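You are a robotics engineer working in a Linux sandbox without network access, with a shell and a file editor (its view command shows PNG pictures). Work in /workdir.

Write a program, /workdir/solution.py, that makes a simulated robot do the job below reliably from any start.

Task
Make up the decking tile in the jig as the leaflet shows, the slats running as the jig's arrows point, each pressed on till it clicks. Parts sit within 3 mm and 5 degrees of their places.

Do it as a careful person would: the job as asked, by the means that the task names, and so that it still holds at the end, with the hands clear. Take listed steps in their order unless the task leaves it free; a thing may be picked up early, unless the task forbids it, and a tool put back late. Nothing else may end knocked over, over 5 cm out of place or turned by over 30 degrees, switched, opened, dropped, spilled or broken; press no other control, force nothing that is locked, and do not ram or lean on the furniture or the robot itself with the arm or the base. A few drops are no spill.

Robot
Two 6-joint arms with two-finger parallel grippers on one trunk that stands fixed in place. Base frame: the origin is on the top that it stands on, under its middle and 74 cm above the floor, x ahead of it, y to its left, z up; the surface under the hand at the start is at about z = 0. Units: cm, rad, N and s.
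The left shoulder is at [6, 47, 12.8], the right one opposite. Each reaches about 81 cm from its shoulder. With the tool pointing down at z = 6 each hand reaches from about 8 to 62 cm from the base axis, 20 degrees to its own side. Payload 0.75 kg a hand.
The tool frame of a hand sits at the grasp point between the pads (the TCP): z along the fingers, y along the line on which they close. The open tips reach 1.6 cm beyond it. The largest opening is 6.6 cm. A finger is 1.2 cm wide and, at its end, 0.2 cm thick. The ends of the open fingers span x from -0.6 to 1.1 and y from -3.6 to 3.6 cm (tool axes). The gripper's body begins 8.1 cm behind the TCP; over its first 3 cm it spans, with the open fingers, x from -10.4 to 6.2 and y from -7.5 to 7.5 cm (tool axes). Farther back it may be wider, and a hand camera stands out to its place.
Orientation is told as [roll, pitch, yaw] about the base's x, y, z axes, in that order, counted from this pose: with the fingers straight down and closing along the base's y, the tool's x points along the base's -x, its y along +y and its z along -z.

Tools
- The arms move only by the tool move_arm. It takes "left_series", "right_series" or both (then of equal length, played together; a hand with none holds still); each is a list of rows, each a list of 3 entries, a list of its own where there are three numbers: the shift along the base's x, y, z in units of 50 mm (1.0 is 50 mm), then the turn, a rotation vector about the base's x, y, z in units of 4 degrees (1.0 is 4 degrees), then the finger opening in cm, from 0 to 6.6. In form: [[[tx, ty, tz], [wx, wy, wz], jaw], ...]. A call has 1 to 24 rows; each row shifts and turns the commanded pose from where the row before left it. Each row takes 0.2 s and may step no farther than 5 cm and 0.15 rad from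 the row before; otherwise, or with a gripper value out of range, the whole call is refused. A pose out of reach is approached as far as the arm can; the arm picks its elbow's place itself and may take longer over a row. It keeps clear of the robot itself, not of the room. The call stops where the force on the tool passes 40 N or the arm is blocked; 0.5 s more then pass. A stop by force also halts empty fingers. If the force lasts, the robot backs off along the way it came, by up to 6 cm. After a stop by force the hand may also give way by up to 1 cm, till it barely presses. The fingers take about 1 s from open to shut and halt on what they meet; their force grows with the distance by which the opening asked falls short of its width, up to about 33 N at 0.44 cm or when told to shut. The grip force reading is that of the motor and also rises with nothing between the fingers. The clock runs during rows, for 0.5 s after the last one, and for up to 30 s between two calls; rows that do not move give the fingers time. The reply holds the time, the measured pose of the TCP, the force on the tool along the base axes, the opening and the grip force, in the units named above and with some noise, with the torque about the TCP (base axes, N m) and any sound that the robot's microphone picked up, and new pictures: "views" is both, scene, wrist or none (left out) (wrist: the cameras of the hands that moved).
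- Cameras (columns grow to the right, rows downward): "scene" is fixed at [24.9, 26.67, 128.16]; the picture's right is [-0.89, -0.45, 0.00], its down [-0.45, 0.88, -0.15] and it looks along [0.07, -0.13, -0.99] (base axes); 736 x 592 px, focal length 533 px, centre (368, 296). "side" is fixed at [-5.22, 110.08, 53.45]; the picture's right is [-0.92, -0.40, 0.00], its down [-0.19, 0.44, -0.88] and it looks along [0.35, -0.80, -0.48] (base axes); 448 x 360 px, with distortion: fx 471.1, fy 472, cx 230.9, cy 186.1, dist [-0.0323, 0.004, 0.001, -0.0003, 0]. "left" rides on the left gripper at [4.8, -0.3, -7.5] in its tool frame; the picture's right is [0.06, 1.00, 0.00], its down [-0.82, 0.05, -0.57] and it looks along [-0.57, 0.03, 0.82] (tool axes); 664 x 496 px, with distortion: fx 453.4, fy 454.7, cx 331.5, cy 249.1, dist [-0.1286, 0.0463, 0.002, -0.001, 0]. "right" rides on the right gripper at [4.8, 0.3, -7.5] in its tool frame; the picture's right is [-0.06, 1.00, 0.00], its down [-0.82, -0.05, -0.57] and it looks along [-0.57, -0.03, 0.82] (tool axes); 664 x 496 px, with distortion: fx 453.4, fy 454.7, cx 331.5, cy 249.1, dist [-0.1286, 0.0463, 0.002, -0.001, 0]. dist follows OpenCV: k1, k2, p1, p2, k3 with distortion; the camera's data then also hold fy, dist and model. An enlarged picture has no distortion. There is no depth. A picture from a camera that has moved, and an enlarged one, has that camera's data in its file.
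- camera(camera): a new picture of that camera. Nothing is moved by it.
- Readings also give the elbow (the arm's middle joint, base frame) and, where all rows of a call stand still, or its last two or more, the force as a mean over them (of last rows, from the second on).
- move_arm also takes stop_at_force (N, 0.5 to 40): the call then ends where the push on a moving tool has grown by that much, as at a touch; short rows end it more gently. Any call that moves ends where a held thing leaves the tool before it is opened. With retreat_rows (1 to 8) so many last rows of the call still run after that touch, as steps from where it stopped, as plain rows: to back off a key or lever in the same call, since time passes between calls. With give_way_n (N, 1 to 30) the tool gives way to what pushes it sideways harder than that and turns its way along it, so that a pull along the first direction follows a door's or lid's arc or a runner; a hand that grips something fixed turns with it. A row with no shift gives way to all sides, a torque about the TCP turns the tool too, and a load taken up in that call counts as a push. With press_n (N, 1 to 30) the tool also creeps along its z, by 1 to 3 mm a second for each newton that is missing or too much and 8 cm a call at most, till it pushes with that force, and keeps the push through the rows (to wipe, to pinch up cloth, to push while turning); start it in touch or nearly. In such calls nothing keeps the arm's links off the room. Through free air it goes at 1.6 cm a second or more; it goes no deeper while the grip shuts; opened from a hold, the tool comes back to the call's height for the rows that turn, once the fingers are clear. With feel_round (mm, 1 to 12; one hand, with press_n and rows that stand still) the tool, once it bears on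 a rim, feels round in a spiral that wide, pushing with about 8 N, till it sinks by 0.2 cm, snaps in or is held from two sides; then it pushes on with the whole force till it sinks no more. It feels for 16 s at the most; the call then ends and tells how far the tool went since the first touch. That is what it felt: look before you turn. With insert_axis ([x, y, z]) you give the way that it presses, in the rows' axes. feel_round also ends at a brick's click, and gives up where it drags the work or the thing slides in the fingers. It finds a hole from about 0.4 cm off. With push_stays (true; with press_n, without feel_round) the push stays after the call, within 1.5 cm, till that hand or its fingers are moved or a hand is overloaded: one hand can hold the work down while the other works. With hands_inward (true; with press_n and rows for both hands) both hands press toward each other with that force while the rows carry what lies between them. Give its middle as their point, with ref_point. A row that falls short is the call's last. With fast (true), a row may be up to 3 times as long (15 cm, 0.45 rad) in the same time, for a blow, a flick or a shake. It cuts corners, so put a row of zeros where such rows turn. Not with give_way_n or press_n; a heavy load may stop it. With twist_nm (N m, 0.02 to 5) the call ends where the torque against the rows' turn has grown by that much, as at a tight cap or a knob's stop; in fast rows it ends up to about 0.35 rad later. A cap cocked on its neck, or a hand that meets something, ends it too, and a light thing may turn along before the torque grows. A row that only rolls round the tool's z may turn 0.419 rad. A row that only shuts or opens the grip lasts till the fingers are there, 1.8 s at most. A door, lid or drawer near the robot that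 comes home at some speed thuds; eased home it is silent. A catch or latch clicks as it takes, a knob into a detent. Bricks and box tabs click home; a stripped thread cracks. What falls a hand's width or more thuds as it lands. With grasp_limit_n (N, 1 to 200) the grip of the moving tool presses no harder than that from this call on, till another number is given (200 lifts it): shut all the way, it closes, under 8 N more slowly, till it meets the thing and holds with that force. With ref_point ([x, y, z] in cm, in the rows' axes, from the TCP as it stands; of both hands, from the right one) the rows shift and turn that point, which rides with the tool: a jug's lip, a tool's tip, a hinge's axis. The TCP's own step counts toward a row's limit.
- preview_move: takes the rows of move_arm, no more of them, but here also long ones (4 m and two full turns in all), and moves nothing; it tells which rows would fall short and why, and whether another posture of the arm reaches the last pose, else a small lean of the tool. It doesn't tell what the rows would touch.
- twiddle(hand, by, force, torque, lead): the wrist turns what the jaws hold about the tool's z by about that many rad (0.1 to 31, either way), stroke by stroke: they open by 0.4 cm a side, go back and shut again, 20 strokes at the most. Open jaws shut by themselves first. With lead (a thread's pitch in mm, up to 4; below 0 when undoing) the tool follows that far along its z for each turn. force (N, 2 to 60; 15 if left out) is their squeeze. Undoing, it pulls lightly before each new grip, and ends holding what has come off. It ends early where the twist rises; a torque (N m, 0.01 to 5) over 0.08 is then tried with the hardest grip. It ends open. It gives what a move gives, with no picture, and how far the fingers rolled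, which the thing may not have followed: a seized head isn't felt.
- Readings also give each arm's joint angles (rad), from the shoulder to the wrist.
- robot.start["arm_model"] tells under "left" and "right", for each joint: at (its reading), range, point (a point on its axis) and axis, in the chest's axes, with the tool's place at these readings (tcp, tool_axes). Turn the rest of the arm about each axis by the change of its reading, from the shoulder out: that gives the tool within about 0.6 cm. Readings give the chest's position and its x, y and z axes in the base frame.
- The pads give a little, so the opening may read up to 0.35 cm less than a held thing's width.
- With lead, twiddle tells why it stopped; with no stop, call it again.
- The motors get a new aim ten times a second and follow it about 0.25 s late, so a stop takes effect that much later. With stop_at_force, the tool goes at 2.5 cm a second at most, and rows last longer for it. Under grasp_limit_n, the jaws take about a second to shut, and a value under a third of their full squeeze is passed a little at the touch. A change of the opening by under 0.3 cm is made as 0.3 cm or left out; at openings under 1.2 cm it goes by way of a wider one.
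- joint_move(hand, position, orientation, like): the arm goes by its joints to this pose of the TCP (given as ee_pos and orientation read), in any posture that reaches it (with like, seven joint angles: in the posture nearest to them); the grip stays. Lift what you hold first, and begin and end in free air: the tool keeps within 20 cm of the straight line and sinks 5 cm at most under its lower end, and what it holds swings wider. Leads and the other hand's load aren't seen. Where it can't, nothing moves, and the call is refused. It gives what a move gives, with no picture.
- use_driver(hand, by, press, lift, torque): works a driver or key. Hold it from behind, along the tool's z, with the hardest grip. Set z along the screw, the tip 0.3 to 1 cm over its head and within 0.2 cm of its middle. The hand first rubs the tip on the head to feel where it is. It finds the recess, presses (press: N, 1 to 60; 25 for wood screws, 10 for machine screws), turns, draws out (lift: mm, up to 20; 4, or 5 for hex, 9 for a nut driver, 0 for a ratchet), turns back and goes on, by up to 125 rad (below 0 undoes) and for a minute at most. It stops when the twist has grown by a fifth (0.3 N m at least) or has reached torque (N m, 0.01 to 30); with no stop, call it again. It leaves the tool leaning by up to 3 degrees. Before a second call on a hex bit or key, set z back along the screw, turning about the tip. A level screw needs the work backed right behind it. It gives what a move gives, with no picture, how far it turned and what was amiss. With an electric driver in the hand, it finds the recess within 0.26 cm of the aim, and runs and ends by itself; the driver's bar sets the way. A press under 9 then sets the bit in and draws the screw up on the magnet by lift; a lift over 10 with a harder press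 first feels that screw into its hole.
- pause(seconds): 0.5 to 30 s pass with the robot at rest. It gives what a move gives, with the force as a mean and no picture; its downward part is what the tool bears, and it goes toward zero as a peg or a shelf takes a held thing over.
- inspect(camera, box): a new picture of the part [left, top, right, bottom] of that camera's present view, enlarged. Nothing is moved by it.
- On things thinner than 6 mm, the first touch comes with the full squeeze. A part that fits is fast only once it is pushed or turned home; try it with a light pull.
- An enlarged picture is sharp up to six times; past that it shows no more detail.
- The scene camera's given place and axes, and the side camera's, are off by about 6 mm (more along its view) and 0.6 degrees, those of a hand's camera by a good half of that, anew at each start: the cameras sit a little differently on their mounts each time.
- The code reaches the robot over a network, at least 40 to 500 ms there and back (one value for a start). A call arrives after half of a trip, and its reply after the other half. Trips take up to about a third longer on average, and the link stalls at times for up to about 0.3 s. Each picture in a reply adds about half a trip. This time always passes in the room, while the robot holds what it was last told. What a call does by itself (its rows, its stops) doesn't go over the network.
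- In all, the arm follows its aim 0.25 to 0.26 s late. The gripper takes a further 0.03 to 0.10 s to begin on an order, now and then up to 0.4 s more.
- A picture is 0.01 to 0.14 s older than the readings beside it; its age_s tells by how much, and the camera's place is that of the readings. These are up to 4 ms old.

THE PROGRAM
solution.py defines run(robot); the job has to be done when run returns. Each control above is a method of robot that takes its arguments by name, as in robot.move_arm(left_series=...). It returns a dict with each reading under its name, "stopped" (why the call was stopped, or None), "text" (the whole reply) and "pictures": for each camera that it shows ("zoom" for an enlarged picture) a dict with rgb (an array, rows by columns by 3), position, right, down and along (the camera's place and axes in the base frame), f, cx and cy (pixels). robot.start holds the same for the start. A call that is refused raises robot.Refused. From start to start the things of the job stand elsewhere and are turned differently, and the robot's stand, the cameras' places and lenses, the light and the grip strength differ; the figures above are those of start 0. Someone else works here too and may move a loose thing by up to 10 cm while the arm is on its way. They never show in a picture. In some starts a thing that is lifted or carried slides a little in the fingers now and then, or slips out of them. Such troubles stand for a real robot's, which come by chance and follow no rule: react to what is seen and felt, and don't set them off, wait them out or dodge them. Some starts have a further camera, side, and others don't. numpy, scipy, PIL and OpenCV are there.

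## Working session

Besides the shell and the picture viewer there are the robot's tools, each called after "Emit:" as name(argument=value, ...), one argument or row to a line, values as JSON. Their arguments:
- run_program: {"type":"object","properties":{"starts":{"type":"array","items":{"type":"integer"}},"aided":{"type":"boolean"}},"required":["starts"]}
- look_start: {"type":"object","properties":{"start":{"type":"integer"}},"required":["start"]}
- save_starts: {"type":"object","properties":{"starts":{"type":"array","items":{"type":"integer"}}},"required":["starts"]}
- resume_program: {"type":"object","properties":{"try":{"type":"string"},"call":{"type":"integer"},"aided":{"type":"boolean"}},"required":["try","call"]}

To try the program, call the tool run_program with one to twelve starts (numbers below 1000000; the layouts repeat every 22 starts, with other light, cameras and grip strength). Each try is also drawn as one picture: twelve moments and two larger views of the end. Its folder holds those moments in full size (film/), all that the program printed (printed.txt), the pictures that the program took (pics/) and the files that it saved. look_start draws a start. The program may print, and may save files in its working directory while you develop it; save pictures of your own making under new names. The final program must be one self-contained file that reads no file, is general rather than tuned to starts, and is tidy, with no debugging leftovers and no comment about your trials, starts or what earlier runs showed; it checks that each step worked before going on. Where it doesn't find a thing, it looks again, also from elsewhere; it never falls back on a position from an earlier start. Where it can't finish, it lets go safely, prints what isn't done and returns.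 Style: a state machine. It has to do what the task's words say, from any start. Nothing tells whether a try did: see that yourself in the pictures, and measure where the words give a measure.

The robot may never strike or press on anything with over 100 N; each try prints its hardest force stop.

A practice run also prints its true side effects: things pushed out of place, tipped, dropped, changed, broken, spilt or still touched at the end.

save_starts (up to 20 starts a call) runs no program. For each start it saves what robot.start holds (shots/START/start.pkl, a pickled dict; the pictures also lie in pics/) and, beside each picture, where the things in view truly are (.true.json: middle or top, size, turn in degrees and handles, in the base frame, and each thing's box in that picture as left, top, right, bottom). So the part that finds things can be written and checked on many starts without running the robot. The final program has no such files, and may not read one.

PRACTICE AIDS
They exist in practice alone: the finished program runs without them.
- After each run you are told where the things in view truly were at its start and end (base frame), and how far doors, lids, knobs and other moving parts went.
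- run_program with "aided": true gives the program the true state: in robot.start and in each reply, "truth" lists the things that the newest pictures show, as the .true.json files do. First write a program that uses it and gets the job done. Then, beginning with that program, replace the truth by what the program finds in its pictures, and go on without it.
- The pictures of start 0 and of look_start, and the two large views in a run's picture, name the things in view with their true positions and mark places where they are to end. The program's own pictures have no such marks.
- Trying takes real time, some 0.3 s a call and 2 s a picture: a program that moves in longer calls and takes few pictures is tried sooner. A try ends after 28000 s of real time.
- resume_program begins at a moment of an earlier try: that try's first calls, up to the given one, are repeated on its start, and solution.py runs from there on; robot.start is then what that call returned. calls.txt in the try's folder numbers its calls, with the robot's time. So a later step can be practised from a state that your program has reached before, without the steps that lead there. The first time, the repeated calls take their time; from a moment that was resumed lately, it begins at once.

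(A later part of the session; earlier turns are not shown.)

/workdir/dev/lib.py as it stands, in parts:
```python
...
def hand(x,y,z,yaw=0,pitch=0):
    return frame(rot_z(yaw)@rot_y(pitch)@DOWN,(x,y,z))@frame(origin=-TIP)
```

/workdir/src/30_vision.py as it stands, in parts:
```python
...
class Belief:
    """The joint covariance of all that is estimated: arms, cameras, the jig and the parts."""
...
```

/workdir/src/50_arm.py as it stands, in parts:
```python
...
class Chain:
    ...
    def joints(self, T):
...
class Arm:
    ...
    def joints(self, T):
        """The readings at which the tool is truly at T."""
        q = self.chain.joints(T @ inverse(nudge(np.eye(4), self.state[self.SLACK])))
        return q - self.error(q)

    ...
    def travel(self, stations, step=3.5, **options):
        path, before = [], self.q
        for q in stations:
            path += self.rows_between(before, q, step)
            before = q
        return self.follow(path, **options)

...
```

View /workdir/tmp/a.png

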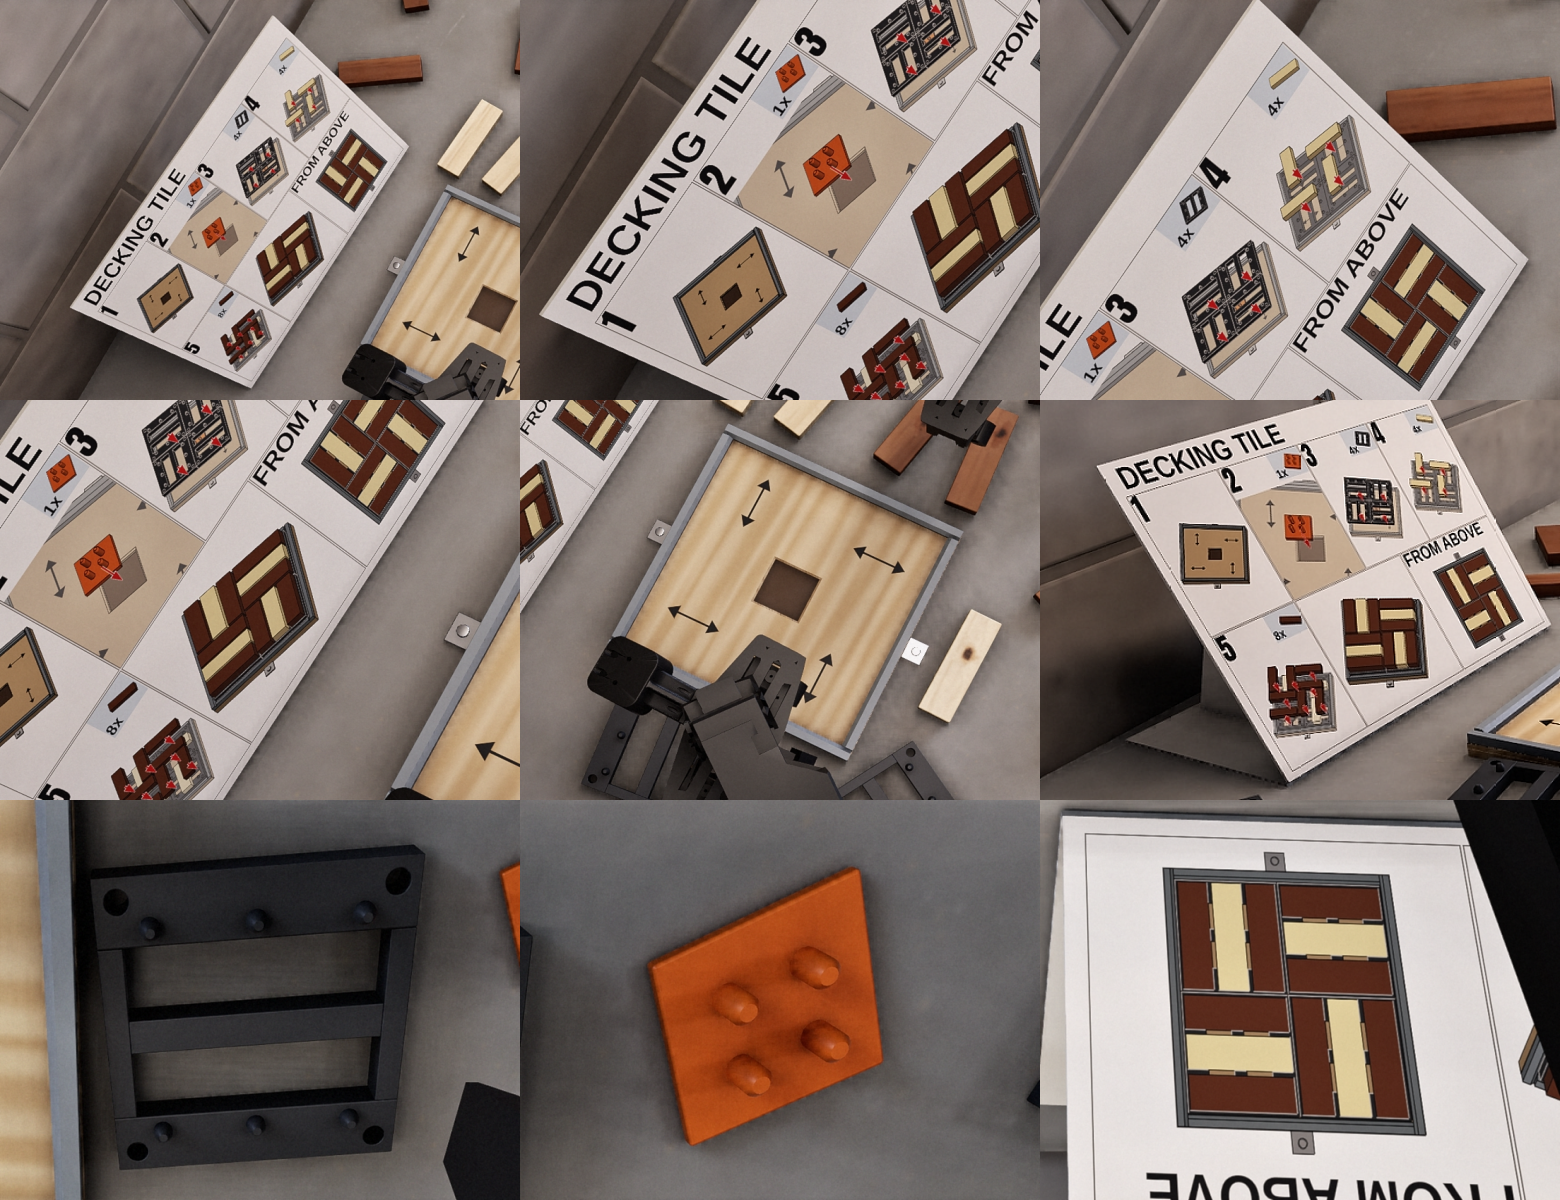

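```bash
cd /workdir; cat > dev/gather.py <<'E'
from lib import *
def run(robot):
    B=Belief()
    for side,s in (('left',1),('right',-1)):
        a=Arm(robot,side,B); w=s*np.radians(70)
        p=a.chain.shoulder+21*np.array([np.cos(w),np.sin(w),0])
        a.travel([a.joints(hand(p[0],p[1],22,w))],step=4.5,**({'views':'scene'} if s<0 else {}))
    r=a.reply
    pickle.dump({'pictures':r['pictures'],'truth':r.get('truth')},open('survey.pkl','wb'))
    print(list(r['pictures']),len(r['truth']))
E
cat > solution.py <<'E'
import sys; sys.path.insert(0,'/workdir/dev')
from gather import run
E
```

```text
(no output)
```

Emit:
run_program(
  starts=[0,1,2],
  aided=true,
)

```text
start 0: the program ran to its end; ended at 9 s after 2 calls; force stops 0; side effects: none; picture: runs/013_start0/film.png
truly, at the start (base frame, cm): corner joiner middle [36.5, 43.6, 0.9], turned -63.0 degrees; tile mat middle [34.1, 58.9, 1.1], turned 76.0 degrees; tile mat middle [16.4, 27.3, 1.1], turned -120.0 degrees; tile mat middle [41.3, 31.1, 1.1], turned 5.0 degrees; tile mat middle [60.2, 47.6, 1.1], turned 56.0 degrees; dark slat middle [25.5, -12.3, 0.9], turned -87.0 degrees; pale slat middle [5.0, -24.4, 0.9], turned -135.0 degrees; dark slat middle [41.1, -32.9, 0.9], turned 91.0 degrees; dark slat middle [68.3, -15.6, 0.9], turned 32.0 degrees; pale slat middle [51.8, -11.8, 0.9], turned -96.0 degrees; dark slat middle [24.0, -26.9, 0.9], turned -71.0 degrees; dark slat middle [33.1, -13.1, 0.9], turned 78.0 degrees; pale slat middle [44.4, -12.2, 0.9], turned -103.0 degrees; dark slat middle [10.1, -5.7, 0.9], turned 66.0 degrees; dark slat middle [71.7, -31.8, 0.9], turned -54.0 degrees; pale slat middle [17.8, 9.5, 0.9], turned 88.0 degrees
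truly, at the end (base frame, cm): corner joiner middle [36.5, 43.6, 0.9], turned -63.0 degrees; tile mat middle [34.1, 58.9, 1.1], turned 76.0 degrees; tile mat middle [16.4, 27.3, 1.1], turned -120.0 degrees; tile mat middle [41.3, 31.1, 1.1], turned 5.0 degrees; tile mat middle [60.2, 47.6, 1.1], turned 56.0 degrees; dark slat middle [25.5, -12.3, 0.9], turned -87.0 degrees; pale slat middle [5.0, -24.4, 0.9], turned -135.0 degrees; dark slat middle [41.1, -32.9, 0.9], turned 91.0 degrees; dark slat middle [68.3, -15.6, 0.9], turned 32.0 degrees; pale slat middle [51.8, -11.8, 0.9], turned -96.0 degrees; dark slat middle [24.0, -26.9, 0.9], turned -71.0 degrees; dark slat middle [33.1, -13.1, 0.9], turned 78.0 degrees; pale slat middle [44.4, -12.2, 0.9], turned -103.0 degrees; dark slat middle [10.1, -5.7, 0.9], turned 66.0 degrees; dark slat middle [71.7, -31.8, 0.9], turned -54.0 degrees; pale slat middle [17.8, 9.5, 0.9], turned 88.0 degrees
['scene'] 16

start 1: the program ran to its end; ended at 11 s after 2 calls; force stops 0; side effects: none; picture: runs/013_start1/film.png
truly, at the start (base frame, cm): corner joiner middle [57.5, 32.7, 0.9], turned -170.0 degrees; tile mat middle [23.7, 54.9, 1.1], turned -56.0 degrees; tile mat middle [15.1, 29.5, 1.1], turned -140.0 degrees; tile mat middle [38.5, 33.4, 1.1], turned -76.0 degrees; tile mat middle [43.6, 49.0, 1.1], turned -91.0 degrees; dark slat middle [13.6, -2.8, 0.9], turned -114.0 degrees; pale slat middle [17.4, -19.5, 0.9], turned -118.0 degrees; dark slat middle [30.7, -28.3, 0.9], turned 58.0 degrees; dark slat middle [72.0, -33.1, 0.9], turned 91.0 degrees; pale slat middle [48.9, -10.5, 0.9], turned -101.0 degrees; dark slat middle [4.6, -25.6, 0.9], turned 53.0 degrees; dark slat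 middle [28.3, -12.8, 0.9], turned -104.0 degrees; pale slat middle [42.1, -11.9, 0.9], turned -93.0 degrees; dark slat middle [41.3, -33.6, 0.9], turned -111.0 degrees; dark slat middle [55.9, -27.5, 0.9], turned -79.0 degrees; pale slat middle [35.3, -13.8, 0.9], turned -87.0 degrees
truly, at the end (base frame, cm): corner joiner middle [57.5, 32.7, 0.9], turned -170.0 degrees; tile mat middle [23.7, 54.9, 1.1], turned -56.0 degrees; tile mat middle [15.1, 29.5, 1.1], turned -140.0 degrees; tile mat middle [38.5, 33.4, 1.1], turned -76.0 degrees; tile mat middle [43.6, 49.0, 1.1], turned -91.0 degrees; dark slat middle [13.6, -2.8, 0.9], turned -114.0 degrees; pale slat middle [17.4, -19.5, 0.9], turned -118.0 degrees; dark slat middle [30.7, -28.3, 0.9], turned 58.0 degrees; dark slat middle [72.0, -33.1, 0.9], turned 91.0 degrees; pale slat middle [48.9, -10.5, 0.9], turned -101.0 degrees; dark slat middle [4.6, -25.6, 0.9], turned 53.0 degrees; dark slat middle [28.3, -12.8, 0.9], turned -104.0 degrees; pale slat middle [42.1, -11.9, 0.9], turned -93.0 degrees; dark slat middle [41.3, -33.6, 0.9], turned -111.0 degrees; dark slat middle [55.9, -27.5, 0.9], turned -79.0 degrees; pale slat middle [35.3, -13.8, 0.9], turned -87.0 degrees
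['scene'] 16

start 2: the program ran to its end; ended at 9 s after 2 calls; force stops 0; side effects: none; picture: runs/013_start2/film.png
truly, at the start (base frame, cm): corner joiner middle [54.7, 29.7, 0.9], turned 150.0 degrees; tile mat middle [25.2, 43.9, 1.1], turned -38.0 degrees; tile mat middle [20.7, 21.3, 1.1], turned -62.0 degrees; tile mat middle [41.4, 22.2, 1.1], turned -101.0 degrees; tile mat middle [46.1, 44.8, 1.1], turned 13.0 degrees; dark slat middle [11.4, -13.0, 0.9], turned -26.0 degrees; pale slat middle [29.7, -39.5, 0.9], turned -89.0 degrees; dark slat middle [37.1, -41.8, 0.9], turned -90.0 degrees; dark slat middle [69.0, -30.7, 0.9], turned 177.0 degrees; pale slat middle [52.3, -20.8, 0.9], turned 86.0 degrees; dark slat middle [18.9, -35.0, 0.9], turned -120.0 degrees; dark slat middle [27.6, -21.8, 0.9], turned -84.0 degrees; pale slat middle [43.6, -26.3, 0.9], turned -68.0 degrees; dark slat middle [40.1, -54.5, 0.9], turned -4.0 degrees; dark slat middle [52.6, -37.2, 0.9], turned -5.0 degrees; pale slat middle [34.9, -22.5, 0.9], turned -80.0 degrees
truly, at the end (base frame, cm): corner joiner middle [54.7, 29.7, 0.9], turned 150.0 degrees; tile mat middle [25.2, 43.9, 1.1], turned -38.0 degrees; tile mat middle [20.7, 21.3, 1.1], turned -62.0 degrees; tile mat middle [41.4, 22.2, 1.1], turned -101.0 degrees; tile mat middle [46.1, 44.8, 1.1], turned 13.0 degrees; dark slat middle [11.4, -13.0, 0.9], turned -26.0 degrees; pale slat middle [29.7, -39.5, 0.9], turned -89.0 degrees; dark slat middle [37.1, -41.8, 0.9], turned -90.0 degrees; dark slat middle [69.0, -30.7, 0.9], turned 177.0 degrees; pale slat middle [52.3, -20.8, 0.9], turned 86.0 degrees; dark slat middle [18.9, -35.0, 0.9], turned -120.0 degrees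; dark slat middle [27.6, -21.8, 0.9], turned -84.0 degrees; pale slat middle [43.6, -26.3, 0.9], turned -68.0 degrees; dark slat middle [40.1, -54.5, 0.9], turned -4.0 degrees; dark slat middle [52.6, -37.2, 0.9], turned -5.0 degrees; pale slat middle [34.9, -22.5, 0.9], turned -80.0 degrees
['scene'] 16
```

Emit:
run_program(
  starts=[3,4,5,6,7,8,9,10,11],
  aided=true,
)

```text
start 3: the program ran to its end; ended at 10 s after 2 calls; force stops 0; side effects: none; picture: runs/014_start3/film.png
truly, at the start (base frame, cm): corner joiner middle [51.3, 35.8, 0.9], turned -40.0 degrees; tile mat middle [23.2, 50.5, 1.1], turned -167.0 degrees; tile mat middle [15.4, 27.4, 1.1], turned 91.0 degrees; tile mat middle [30.3, 32.7, 1.1], turned -89.0 degrees; tile mat middle [50.0, 57.4, 1.1], turned -81.0 degrees; dark slat middle [18.5, 5.8, 0.9], turned 104.0 degrees; pale slat middle [22.6, -21.4, 0.9], turned -85.0 degrees; dark slat middle [8.1, -14.3, 0.9], turned 89.0 degrees; dark slat middle [67.1, -18.6, 0.9], turned 44.0 degrees; pale slat middle [31.8, -29.9, 0.9], turned -101.0 degrees; dark slat middle [9.2, -30.5, 0.9], turned 83.0 degrees; dark slat middle [29.8, -14.3, 0.9], turned -95.0 degrees; pale slat middle [44.1, -15.1, 0.9], turned -89.0 degrees; dark slat middle [70.1, -31.4, 0.9], turned -38.0 degrees; dark slat middle [46.3, -36.7, 0.9], turned 114.0 degrees; pale slat middle [38.4, -15.2, 0.9], turned -88.0 degrees
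truly, at the end (base frame, cm): corner joiner middle [51.3, 35.8, 0.9], turned -40.0 degrees; tile mat middle [23.2, 50.5, 1.1], turned -167.0 degrees; tile mat middle [15.4, 27.4, 1.1], turned 91.0 degrees; tile mat middle [30.3, 32.7, 1.1], turned -89.0 degrees; tile mat middle [50.0, 57.4, 1.1], turned -81.0 degrees; dark slat middle [18.5, 5.8, 0.9], turned 104.0 degrees; pale slat middle [22.6, -21.4, 0.9], turned -85.0 degrees; dark slat middle [8.1, -14.3, 0.9], turned 89.0 degrees; dark slat middle [67.1, -18.6, 0.9], turned 44.0 degrees; pale slat middle [31.8, -29.9, 0.9], turned -101.0 degrees; dark slat middle [9.2, -30.5, 0.9], turned 83.0 degrees; dark slat middle [29.8, -14.3, 0.9], turned -95.0 degrees; pale slat middle [44.1, -15.1, 0.9], turned -89.0 degrees; dark slat middle [70.1, -31.4, 0.9], turned -38.0 degrees; dark slat middle [46.3, -36.7, 0.9], turned 114.0 degrees; pale slat middle [38.4, -15.2, 0.9], turned -88.0 degrees
['scene'] 16

start 4: the program ran to its end; ended at 9 s after 2 calls; force stops 0; side effects: none; picture: runs/014_start4/film.png
truly, at the start (base frame, cm): corner joiner middle [57.2, 42.5, 0.9], turned 105.0 degrees; tile mat middle [24.7, 59.5, 1.1], turned 116.0 degrees; tile mat middle [21.2, 32.2, 1.1], turned 174.0 degrees; tile mat middle [44.0, 35.1, 1.1], turned -23.0 degrees; tile mat middle [61.0, 56.0, 1.1], turned -45.0 degrees; dark slat middle [12.3, -4.2, 0.9], turned -178.0 degrees; pale slat middle [33.2, -29.6, 0.9], turned -107.0 degrees; dark slat middle [3.9, -17.0, 0.9], turned 100.0 degrees; dark slat middle [54.5, -8.1, 0.9], turned -90.0 degrees; pale slat middle [44.7, -13.0, 0.9], turned -112.0 degrees; dark slat middle [19.3, -26.8, 0.9], turned -54.0 degrees; dark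 slat middle [28.7, -11.2, 0.9], turned -103.0 degrees; pale slat middle [73.4, -21.4, 0.9], turned 121.0 degrees; dark slat middle [41.6, -33.5, 0.9], turned -87.0 degrees; dark slat middle [58.4, -29.3, 0.9], turned -115.0 degrees; pale slat middle [36.9, -15.6, 0.9], turned -87.0 degrees
truly, at the end (base frame, cm): corner joiner middle [57.2, 42.5, 0.9], turned 105.0 degrees; tile mat middle [24.7, 59.5, 1.1], turned 116.0 degrees; tile mat middle [21.2, 32.2, 1.1], turned 174.0 degrees; tile mat middle [44.0, 35.1, 1.1], turned -23.0 degrees; tile mat middle [61.0, 56.0, 1.1], turned -45.0 degrees; dark slat middle [12.3, -4.2, 0.9], turned -178.0 degrees; pale slat middle [33.2, -29.6, 0.9], turned -107.0 degrees; dark slat middle [3.9, -17.0, 0.9], turned 100.0 degrees; dark slat middle [54.5, -8.1, 0.9], turned -90.0 degrees; pale slat middle [44.7, -13.0, 0.9], turned -112.0 degrees; dark slat middle [19.3, -26.8, 0.9], turned -54.0 degrees; dark slat middle [28.7, -11.2, 0.9], turned -103.0 degrees; pale slat middle [73.4, -21.4, 0.9], turned 121.0 degrees; dark slat middle [41.6, -33.5, 0.9], turned -87.0 degrees; dark slat middle [58.4, -29.3, 0.9], turned -115.0 degrees; pale slat middle [36.9, -15.6, 0.9], turned -87.0 degrees
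['scene'] 16

start 5: the program ran to its end; ended at 9 s after 2 calls; force stops 0; side effects: none; picture: runs/014_start5/film.png
truly, at the start (base frame, cm): corner joiner middle [54.1, 39.8, 0.9], turned -62.0 degrees; tile mat middle [32.2, 50.8, 1.1], turned 10.0 degrees; tile mat middle [23.2, 30.9, 1.1], turned -71.0 degrees; tile mat middle [41.2, 31.6, 1.1], turned -83.0 degrees; tile mat middle [55.0, 52.0, 1.1], turned 101.0 degrees; dark slat middle [18.3, 4.9, 0.9], turned -56.0 degrees; pale slat middle [31.6, -22.4, 0.9], turned -96.0 degrees; dark slat middle [13.3, -25.3, 0.9], turned -100.0 degrees; dark slat middle [56.5, -13.7, 0.9], turned -97.0 degrees; pale slat middle [50.4, -15.2, 0.9], turned -87.0 degrees; dark slat middle [23.6, -25.6, 0.9], turned -69.0 degrees; dark slat middle [22.4, -36.6, 0.9], turned 171.0 degrees; pale slat middle [55.5, 1.4, 0.9], turned 90.0 degrees; dark slat middle [40.6, -18.6, 0.9], turned -103.0 degrees; dark slat middle [60.7, -36.5, 0.9], turned 151.0 degrees; pale slat middle [41.8, -33.6, 0.9], turned 102.0 degrees
truly, at the end (base frame, cm): corner joiner middle [54.1, 39.8, 0.9], turned -62.0 degrees; tile mat middle [32.2, 50.8, 1.1], turned 10.0 degrees; tile mat middle [23.2, 30.9, 1.1], turned -71.0 degrees; tile mat middle [41.2, 31.6, 1.1], turned -83.0 degrees; tile mat middle [55.0, 52.0, 1.1], turned 101.0 degrees; dark slat middle [18.3, 4.9, 0.9], turned -56.0 degrees; pale slat middle [31.6, -22.4, 0.9], turned -96.0 degrees; dark slat middle [13.3, -25.3, 0.9], turned -100.0 degrees; dark slat middle [56.5, -13.7, 0.9], turned -97.0 degrees; pale slat middle [50.4, -15.2, 0.9], turned -87.0 degrees; dark slat middle [23.6, -25.6, 0.9], turned -69.0 degrees; dark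 slat middle [22.4, -36.6, 0.9], turned 171.0 degrees; pale slat middle [55.5, 1.4, 0.9], turned 90.0 degrees; dark slat middle [40.6, -18.6, 0.9], turned -103.0 degrees; dark slat middle [60.7, -36.5, 0.9], turned 151.0 degrees; pale slat middle [41.8, -33.6, 0.9], turned 102.0 degrees
['scene'] 16

start 6: the program ran to its end; ended at 10 s after 2 calls; force stops 0; side effects: none; picture: runs/014_start6/film.png
truly, at the start (base frame, cm): corner joiner middle [64.2, 38.8, 0.9], turned 145.0 degrees; tile mat middle [27.0, 58.0, 1.1], turned 5.0 degrees; tile mat middle [15.0, 21.1, 1.1], turned 35.0 degrees; tile mat middle [49.3, 34.2, 1.1], turned -10.0 degrees; tile mat middle [55.1, 54.4, 1.1], turned 25.0 degrees; dark slat middle [14.3, -1.9, 0.9], turned 46.0 degrees; pale slat middle [33.8, -36.5, 0.9], turned 120.0 degrees; dark slat middle [65.7, -24.7, 0.9], turned 120.0 degrees; dark slat middle [55.6, -12.7, 0.9], turned -100.0 degrees; pale slat middle [48.9, -12.1, 0.9], turned -91.0 degrees; dark slat middle [23.1, -28.3, 0.9], turned -77.0 degrees; dark slat middle [11.9, -19.6, 0.9], turned 54.0 degrees; pale slat middle [42.0, -14.4, 0.9], turned -103.0 degrees; dark slat middle [42.7, -32.4, 0.9], turned -89.0 degrees; dark slat middle [49.6, -45.1, 0.9], turned 8.0 degrees; pale slat middle [26.4, -12.1, 0.9], turned 105.0 degrees
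truly, at the end (base frame, cm): corner joiner middle [64.2, 38.8, 0.9], turned 145.0 degrees; tile mat middle [27.0, 58.0, 1.1], turned 5.0 degrees; tile mat middle [15.0, 21.1, 1.1], turned 35.0 degrees; tile mat middle [49.3, 34.2, 1.1], turned -10.0 degrees; tile mat middle [55.1, 54.4, 1.1], turned 25.0 degrees; dark slat middle [14.3, -1.9, 0.9], turned 46.0 degrees; pale slat middle [33.8, -36.5, 0.9], turned 120.0 degrees; dark slat middle [65.7, -24.7, 0.9], turned 120.0 degrees; dark slat middle [55.6, -12.7, 0.9], turned -100.0 degrees; pale slat middle [48.9, -12.1, 0.9], turned -91.0 degrees; dark slat middle [23.1, -28.3, 0.9], turned -77.0 degrees; dark slat middle [11.9, -19.6, 0.9], turned 54.0 degrees; pale slat middle [42.0, -14.4, 0.9], turned -103.0 degrees; dark slat middle [42.7, -32.4, 0.9], turned -89.0 degrees; dark slat middle [49.6, -45.1, 0.9], turned 8.0 degrees; pale slat middle [26.4, -12.1, 0.9], turned 105.0 degrees
['scene'] 16

start 7: the program ran to its end; ended at 10 s after 2 calls; force stops 0; side effects: none; picture: runs/014_start7/film.png
truly, at the start (base frame, cm): corner joiner middle [61.2, 33.6, 0.9], turned 109.0 degrees; tile mat middle [26.4, 51.4, 1.1], turned -86.0 degrees; tile mat middle [15.3, 25.9, 1.1], turned -157.0 degrees; tile mat middle [36.5, 34.7, 1.1], turned -101.0 degrees; tile mat middle [50.0, 54.3, 1.1], turned 53.0 degrees; dark slat middle [20.0, -17.3, 0.9], turned 12.0 degrees; pale slat middle [29.5, -33.0, 0.9], turned -80.0 degrees; dark slat middle [36.2, -31.4, 0.9], turned -90.0 degrees; dark slat middle [54.6, -16.3, 0.9], turned -86.0 degrees; pale slat middle [48.9, -13.5, 0.9], turned -90.0 degrees; dark slat middle [14.2, -30.1, 0.9], turned -26.0 degrees; dark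 slat middle [13.2, 0.1, 0.9], turned -9.0 degrees; pale slat middle [41.8, -11.0, 0.9], turned -89.0 degrees; dark slat middle [42.2, -26.6, 0.9], turned -87.0 degrees; dark slat middle [66.8, -27.7, 0.9], turned 155.0 degrees; pale slat middle [35.5, -11.5, 0.9], turned 81.0 degrees
truly, at the end (base frame, cm): corner joiner middle [61.2, 33.6, 0.9], turned 109.0 degrees; tile mat middle [26.4, 51.4, 1.1], turned -86.0 degrees; tile mat middle [15.3, 25.9, 1.1], turned -157.0 degrees; tile mat middle [36.5, 34.7, 1.1], turned -101.0 degrees; tile mat middle [50.0, 54.3, 1.1], turned 53.0 degrees; dark slat middle [20.0, -17.3, 0.9], turned 12.0 degrees; pale slat middle [29.5, -33.0, 0.9], turned -80.0 degrees; dark slat middle [36.2, -31.4, 0.9], turned -90.0 degrees; dark slat middle [54.6, -16.3, 0.9], turned -86.0 degrees; pale slat middle [48.9, -13.5, 0.9], turned -90.0 degrees; dark slat middle [14.2, -30.1, 0.9], turned -26.0 degrees; dark slat middle [13.2, 0.1, 0.9], turned -9.0 degrees; pale slat middle [41.8, -11.0, 0.9], turned -89.0 degrees; dark slat middle [42.2, -26.6, 0.9], turned -87.0 degrees; dark slat middle [66.8, -27.7, 0.9], turned 155.0 degrees; pale slat middle [35.5, -11.5, 0.9], turned 81.0 degrees
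['scene'] 16

start 8: the program ran to its end; ended at 9 s after 2 calls; force stops 0; side effects: none; picture: runs/014_start8/film.png
truly, at the start (base frame, cm): corner joiner middle [50.7, 39.4, 0.9], turned -54.0 degrees; tile mat middle [26.8, 53.7, 1.1], turned 177.0 degrees; tile mat middle [13.4, 26.6, 1.1], turned -109.0 degrees; tile mat middle [38.2, 30.6, 1.1], turned 86.0 degrees; tile mat middle [56.3, 53.2, 1.1], turned -112.0 degrees; dark slat middle [17.7, -11.5, 0.9], turned 51.0 degrees; pale slat middle [29.0, -25.4, 0.9], turned -91.0 degrees; dark slat middle [39.4, -27.3, 0.9], turned -115.0 degrees; dark slat middle [55.5, -13.5, 0.9], turned -92.0 degrees; pale slat middle [63.6, -18.9, 0.9], turned 120.0 degrees; dark slat middle [17.7, -27.5, 0.9], turned -151.0 degrees; dark slat middle [13.2, 7.1, 0.9], turned 154.0 degrees; pale slat middle [45.3, -12.3, 0.9], turned 156.0 degrees; dark slat middle [36.1, -42.5, 0.9], turned -32.0 degrees; dark slat middle [65.1, -33.9, 0.9], turned -25.0 degrees; pale slat middle [30.5, -7.9, 0.9], turned 2.0 degrees
truly, at the end (base frame, cm): corner joiner middle [50.7, 39.4, 0.9], turned -54.0 degrees; tile mat middle [26.8, 53.7, 1.1], turned 177.0 degrees; tile mat middle [13.4, 26.6, 1.1], turned -109.0 degrees; tile mat middle [38.2, 30.6, 1.1], turned 86.0 degrees; tile mat middle [56.3, 53.2, 1.1], turned -112.0 degrees; dark slat middle [17.7, -11.5, 0.9], turned 51.0 degrees; pale slat middle [29.0, -25.4, 0.9], turned -91.0 degrees; dark slat middle [39.4, -27.3, 0.9], turned -115.0 degrees; dark slat middle [55.5, -13.5, 0.9], turned -92.0 degrees; pale slat middle [63.6, -18.9, 0.9], turned 120.0 degrees; dark slat middle [17.7, -27.5, 0.9], turned -151.0 degrees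; dark slat middle [13.2, 7.1, 0.9], turned 154.0 degrees; pale slat middle [45.3, -12.3, 0.9], turned 156.0 degrees; dark slat middle [36.1, -42.5, 0.9], turned -32.0 degrees; dark slat middle [65.1, -33.9, 0.9], turned -25.0 degrees; pale slat middle [30.5, -7.9, 0.9], turned 2.0 degrees
['scene'] 16

start 9: the program ran to its end; ended at 7 s after 2 calls; force stops 0; side effects: none; picture: runs/014_start9/film.png
truly, at the start (base frame, cm): corner joiner middle [60.6, 37.2, 0.9], turned 53.0 degrees; tile mat middle [27.2, 51.8, 1.1], turned -160.0 degrees; tile mat middle [14.8, 28.2, 1.1], turned 15.0 degrees; tile mat middle [45.3, 33.3, 1.1], turned -99.0 degrees; tile mat middle [50.6, 51.8, 1.1], turned -138.0 degrees; dark slat middle [13.2, -2.1, 0.9], turned 129.0 degrees; pale slat middle [27.7, -33.7, 0.9], turned -97.0 degrees; dark slat middle [35.9, -31.0, 0.9], turned 87.0 degrees; dark slat middle [54.9, -15.6, 0.9], turned -88.0 degrees; pale slat middle [49.3, -14.1, 0.9], turned -93.0 degrees; dark slat middle [10.7, -26.3, 0.9], turned -176.0 degrees; dark slat middle [24.9, -16.7, 0.9], turned -117.0 degrees; pale slat middle [41.9, -10.1, 0.9], turned -81.0 degrees; dark slat middle [42.6, -29.4, 0.9], turned -99.0 degrees; dark slat middle [70.5, -24.8, 0.9], turned -143.0 degrees; pale slat middle [34.4, -12.0, 0.9], turned -82.0 degrees
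truly, at the end (base frame, cm): corner joiner middle [60.6, 37.2, 0.9], turned 53.0 degrees; tile mat middle [27.2, 51.8, 1.1], turned -160.0 degrees; tile mat middle [14.8, 28.2, 1.1], turned 15.0 degrees; tile mat middle [45.3, 33.3, 1.1], turned -99.0 degrees; tile mat middle [50.6, 51.8, 1.1], turned -138.0 degrees; dark slat middle [13.2, -2.1, 0.9], turned 129.0 degrees; pale slat middle [27.7, -33.7, 0.9], turned -97.0 degrees; dark slat middle [35.9, -31.0, 0.9], turned 87.0 degrees; dark slat middle [54.9, -15.6, 0.9], turned -88.0 degrees; pale slat middle [49.3, -14.1, 0.9], turned -93.0 degrees; dark slat middle [10.7, -26.3, 0.9], turned -176.0 degrees; dark slat middle [24.9, -16.7, 0.9], turned -117.0 degrees; pale slat middle [41.9, -10.1, 0.9], turned -81.0 degrees; dark slat middle [42.6, -29.4, 0.9], turned -99.0 degrees; dark slat middle [70.5, -24.8, 0.9], turned -143.0 degrees; pale slat middle [34.4, -12.0, 0.9], turned -82.0 degrees
['scene'] 16

start 10: the program ran to its end; ended at 9 s after 2 calls; force stops 0; side effects: none; picture: runs/014_start10/film.png
truly, at the start (base frame, cm): corner joiner middle [61.3, 35.2, 0.9], turned -80.0 degrees; tile mat middle [23.9, 46.5, 1.1], turned -98.0 degrees; tile mat middle [12.6, 27.6, 1.1], turned -152.0 degrees; tile mat middle [42.2, 34.6, 1.1], turned -101.0 degrees; tile mat middle [42.7, 55.7, 1.1], turned 166.0 degrees; dark slat middle [14.6, 9.7, 0.9], turned 127.0 degrees; pale slat middle [29.8, -32.7, 0.9], turned -87.0 degrees; dark slat middle [36.4, -29.3, 0.9], turned -90.0 degrees; dark slat middle [54.9, -13.6, 0.9], turned -94.0 degrees; pale slat middle [48.3, -10.9, 0.9], turned -85.0 degrees; dark slat middle [8.8, -26.7, 0.9], turned -57.0 degrees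; dark slat middle [24.9, -15.8, 0.9], turned -33.0 degrees; pale slat middle [42.0, -11.0, 0.9], turned -86.0 degrees; dark slat middle [42.7, -24.7, 0.9], turned -86.0 degrees; dark slat middle [60.6, -27.9, 0.9], turned 179.0 degrees; pale slat middle [34.9, -13.2, 0.9], turned -85.0 degrees
truly, at the end (base frame, cm): corner joiner middle [61.3, 35.2, 0.9], turned -80.0 degrees; tile mat middle [23.9, 46.5, 1.1], turned -98.0 degrees; tile mat middle [12.6, 27.6, 1.1], turned -152.0 degrees; tile mat middle [42.2, 34.6, 1.1], turned -101.0 degrees; tile mat middle [42.7, 55.7, 1.1], turned 166.0 degrees; dark slat middle [14.6, 9.7, 0.9], turned 127.0 degrees; pale slat middle [29.8, -32.7, 0.9], turned -87.0 degrees; dark slat middle [36.4, -29.3, 0.9], turned -90.0 degrees; dark slat middle [54.9, -13.6, 0.9], turned -94.0 degrees; pale slat middle [48.3, -10.9, 0.9], turned -85.0 degrees; dark slat middle [8.8, -26.7, 0.9], turned -57.0 degrees; dark slat middle [24.9, -15.8, 0.9], turned -33.0 degrees; pale slat middle [42.0, -11.0, 0.9], turned -86.0 degrees; dark slat middle [42.7, -24.7, 0.9], turned -86.0 degrees; dark slat middle [60.6, -27.9, 0.9], turned 179.0 degrees; pale slat middle [34.9, -13.2, 0.9], turned -85.0 degrees
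['scene'] 16

start 11: the program ran to its end; ended at 10 s after 2 calls; force stops 0; side effects: none; picture: runs/014_start11/film.png
truly, at the start (base frame, cm): corner joiner middle [42.2, 45.4, 0.9], turned 15.0 degrees; tile mat middle [25.1, 40.9, 1.1], turned 87.0 degrees; tile mat middle [21.2, 20.7, 1.1], turned -95.0 degrees; tile mat middle [36.1, 25.7, 1.1], turned -89.0 degrees; tile mat middle [69.1, 26.1, 1.1], turned 24.0 degrees; dark slat middle [5.7, -24.6, 0.9], turned 123.0 degrees; pale slat middle [20.6, -34.6, 0.9], turned -112.0 degrees; dark slat middle [31.6, -36.4, 0.9], turned -66.0 degrees; dark slat middle [51.8, -22.6, 0.9], turned 129.0 degrees; pale slat middle [55.2, 13.0, 0.9], turned -83.0 degrees; dark slat middle [21.4, -20.3, 0.9], turned -51.0 degrees; dark slat middle [13.8, -5.4, 0.9], turned -76.0 degrees; pale slat middle [41.7, -23.7, 0.9], turned -92.0 degrees; dark slat middle [41.8, -40.7, 0.9], turned -81.0 degrees; dark slat middle [63.8, -44.4, 0.9], turned -179.0 degrees; pale slat middle [34.0, -21.1, 0.9], turned 79.0 degrees
truly, at the end (base frame, cm): corner joiner middle [42.2, 45.4, 0.9], turned 15.0 degrees; tile mat middle [25.1, 40.9, 1.1], turned 87.0 degrees; tile mat middle [21.2, 20.7, 1.1], turned -95.0 degrees; tile mat middle [36.1, 25.7, 1.1], turned -89.0 degrees; tile mat middle [69.1, 26.1, 1.1], turned 24.0 degrees; dark slat middle [5.7, -24.6, 0.9], turned 123.0 degrees; pale slat middle [20.6, -34.6, 0.9], turned -112.0 degrees; dark slat middle [31.6, -36.4, 0.9], turned -66.0 degrees; dark slat middle [51.8, -22.6, 0.9], turned 129.0 degrees; pale slat middle [55.2, 13.0, 0.9], turned -83.0 degrees; dark slat middle [21.4, -20.3, 0.9], turned -51.0 degrees; dark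 slat middle [13.8, -5.4, 0.9], turned -76.0 degrees; pale slat middle [41.7, -23.7, 0.9], turned -92.0 degrees; dark slat middle [41.8, -40.7, 0.9], turned -81.0 degrees; dark slat middle [63.8, -44.4, 0.9], turned -179.0 degrees; pale slat middle [34.0, -21.1, 0.9], turned 79.0 degrees
['scene'] 16
```

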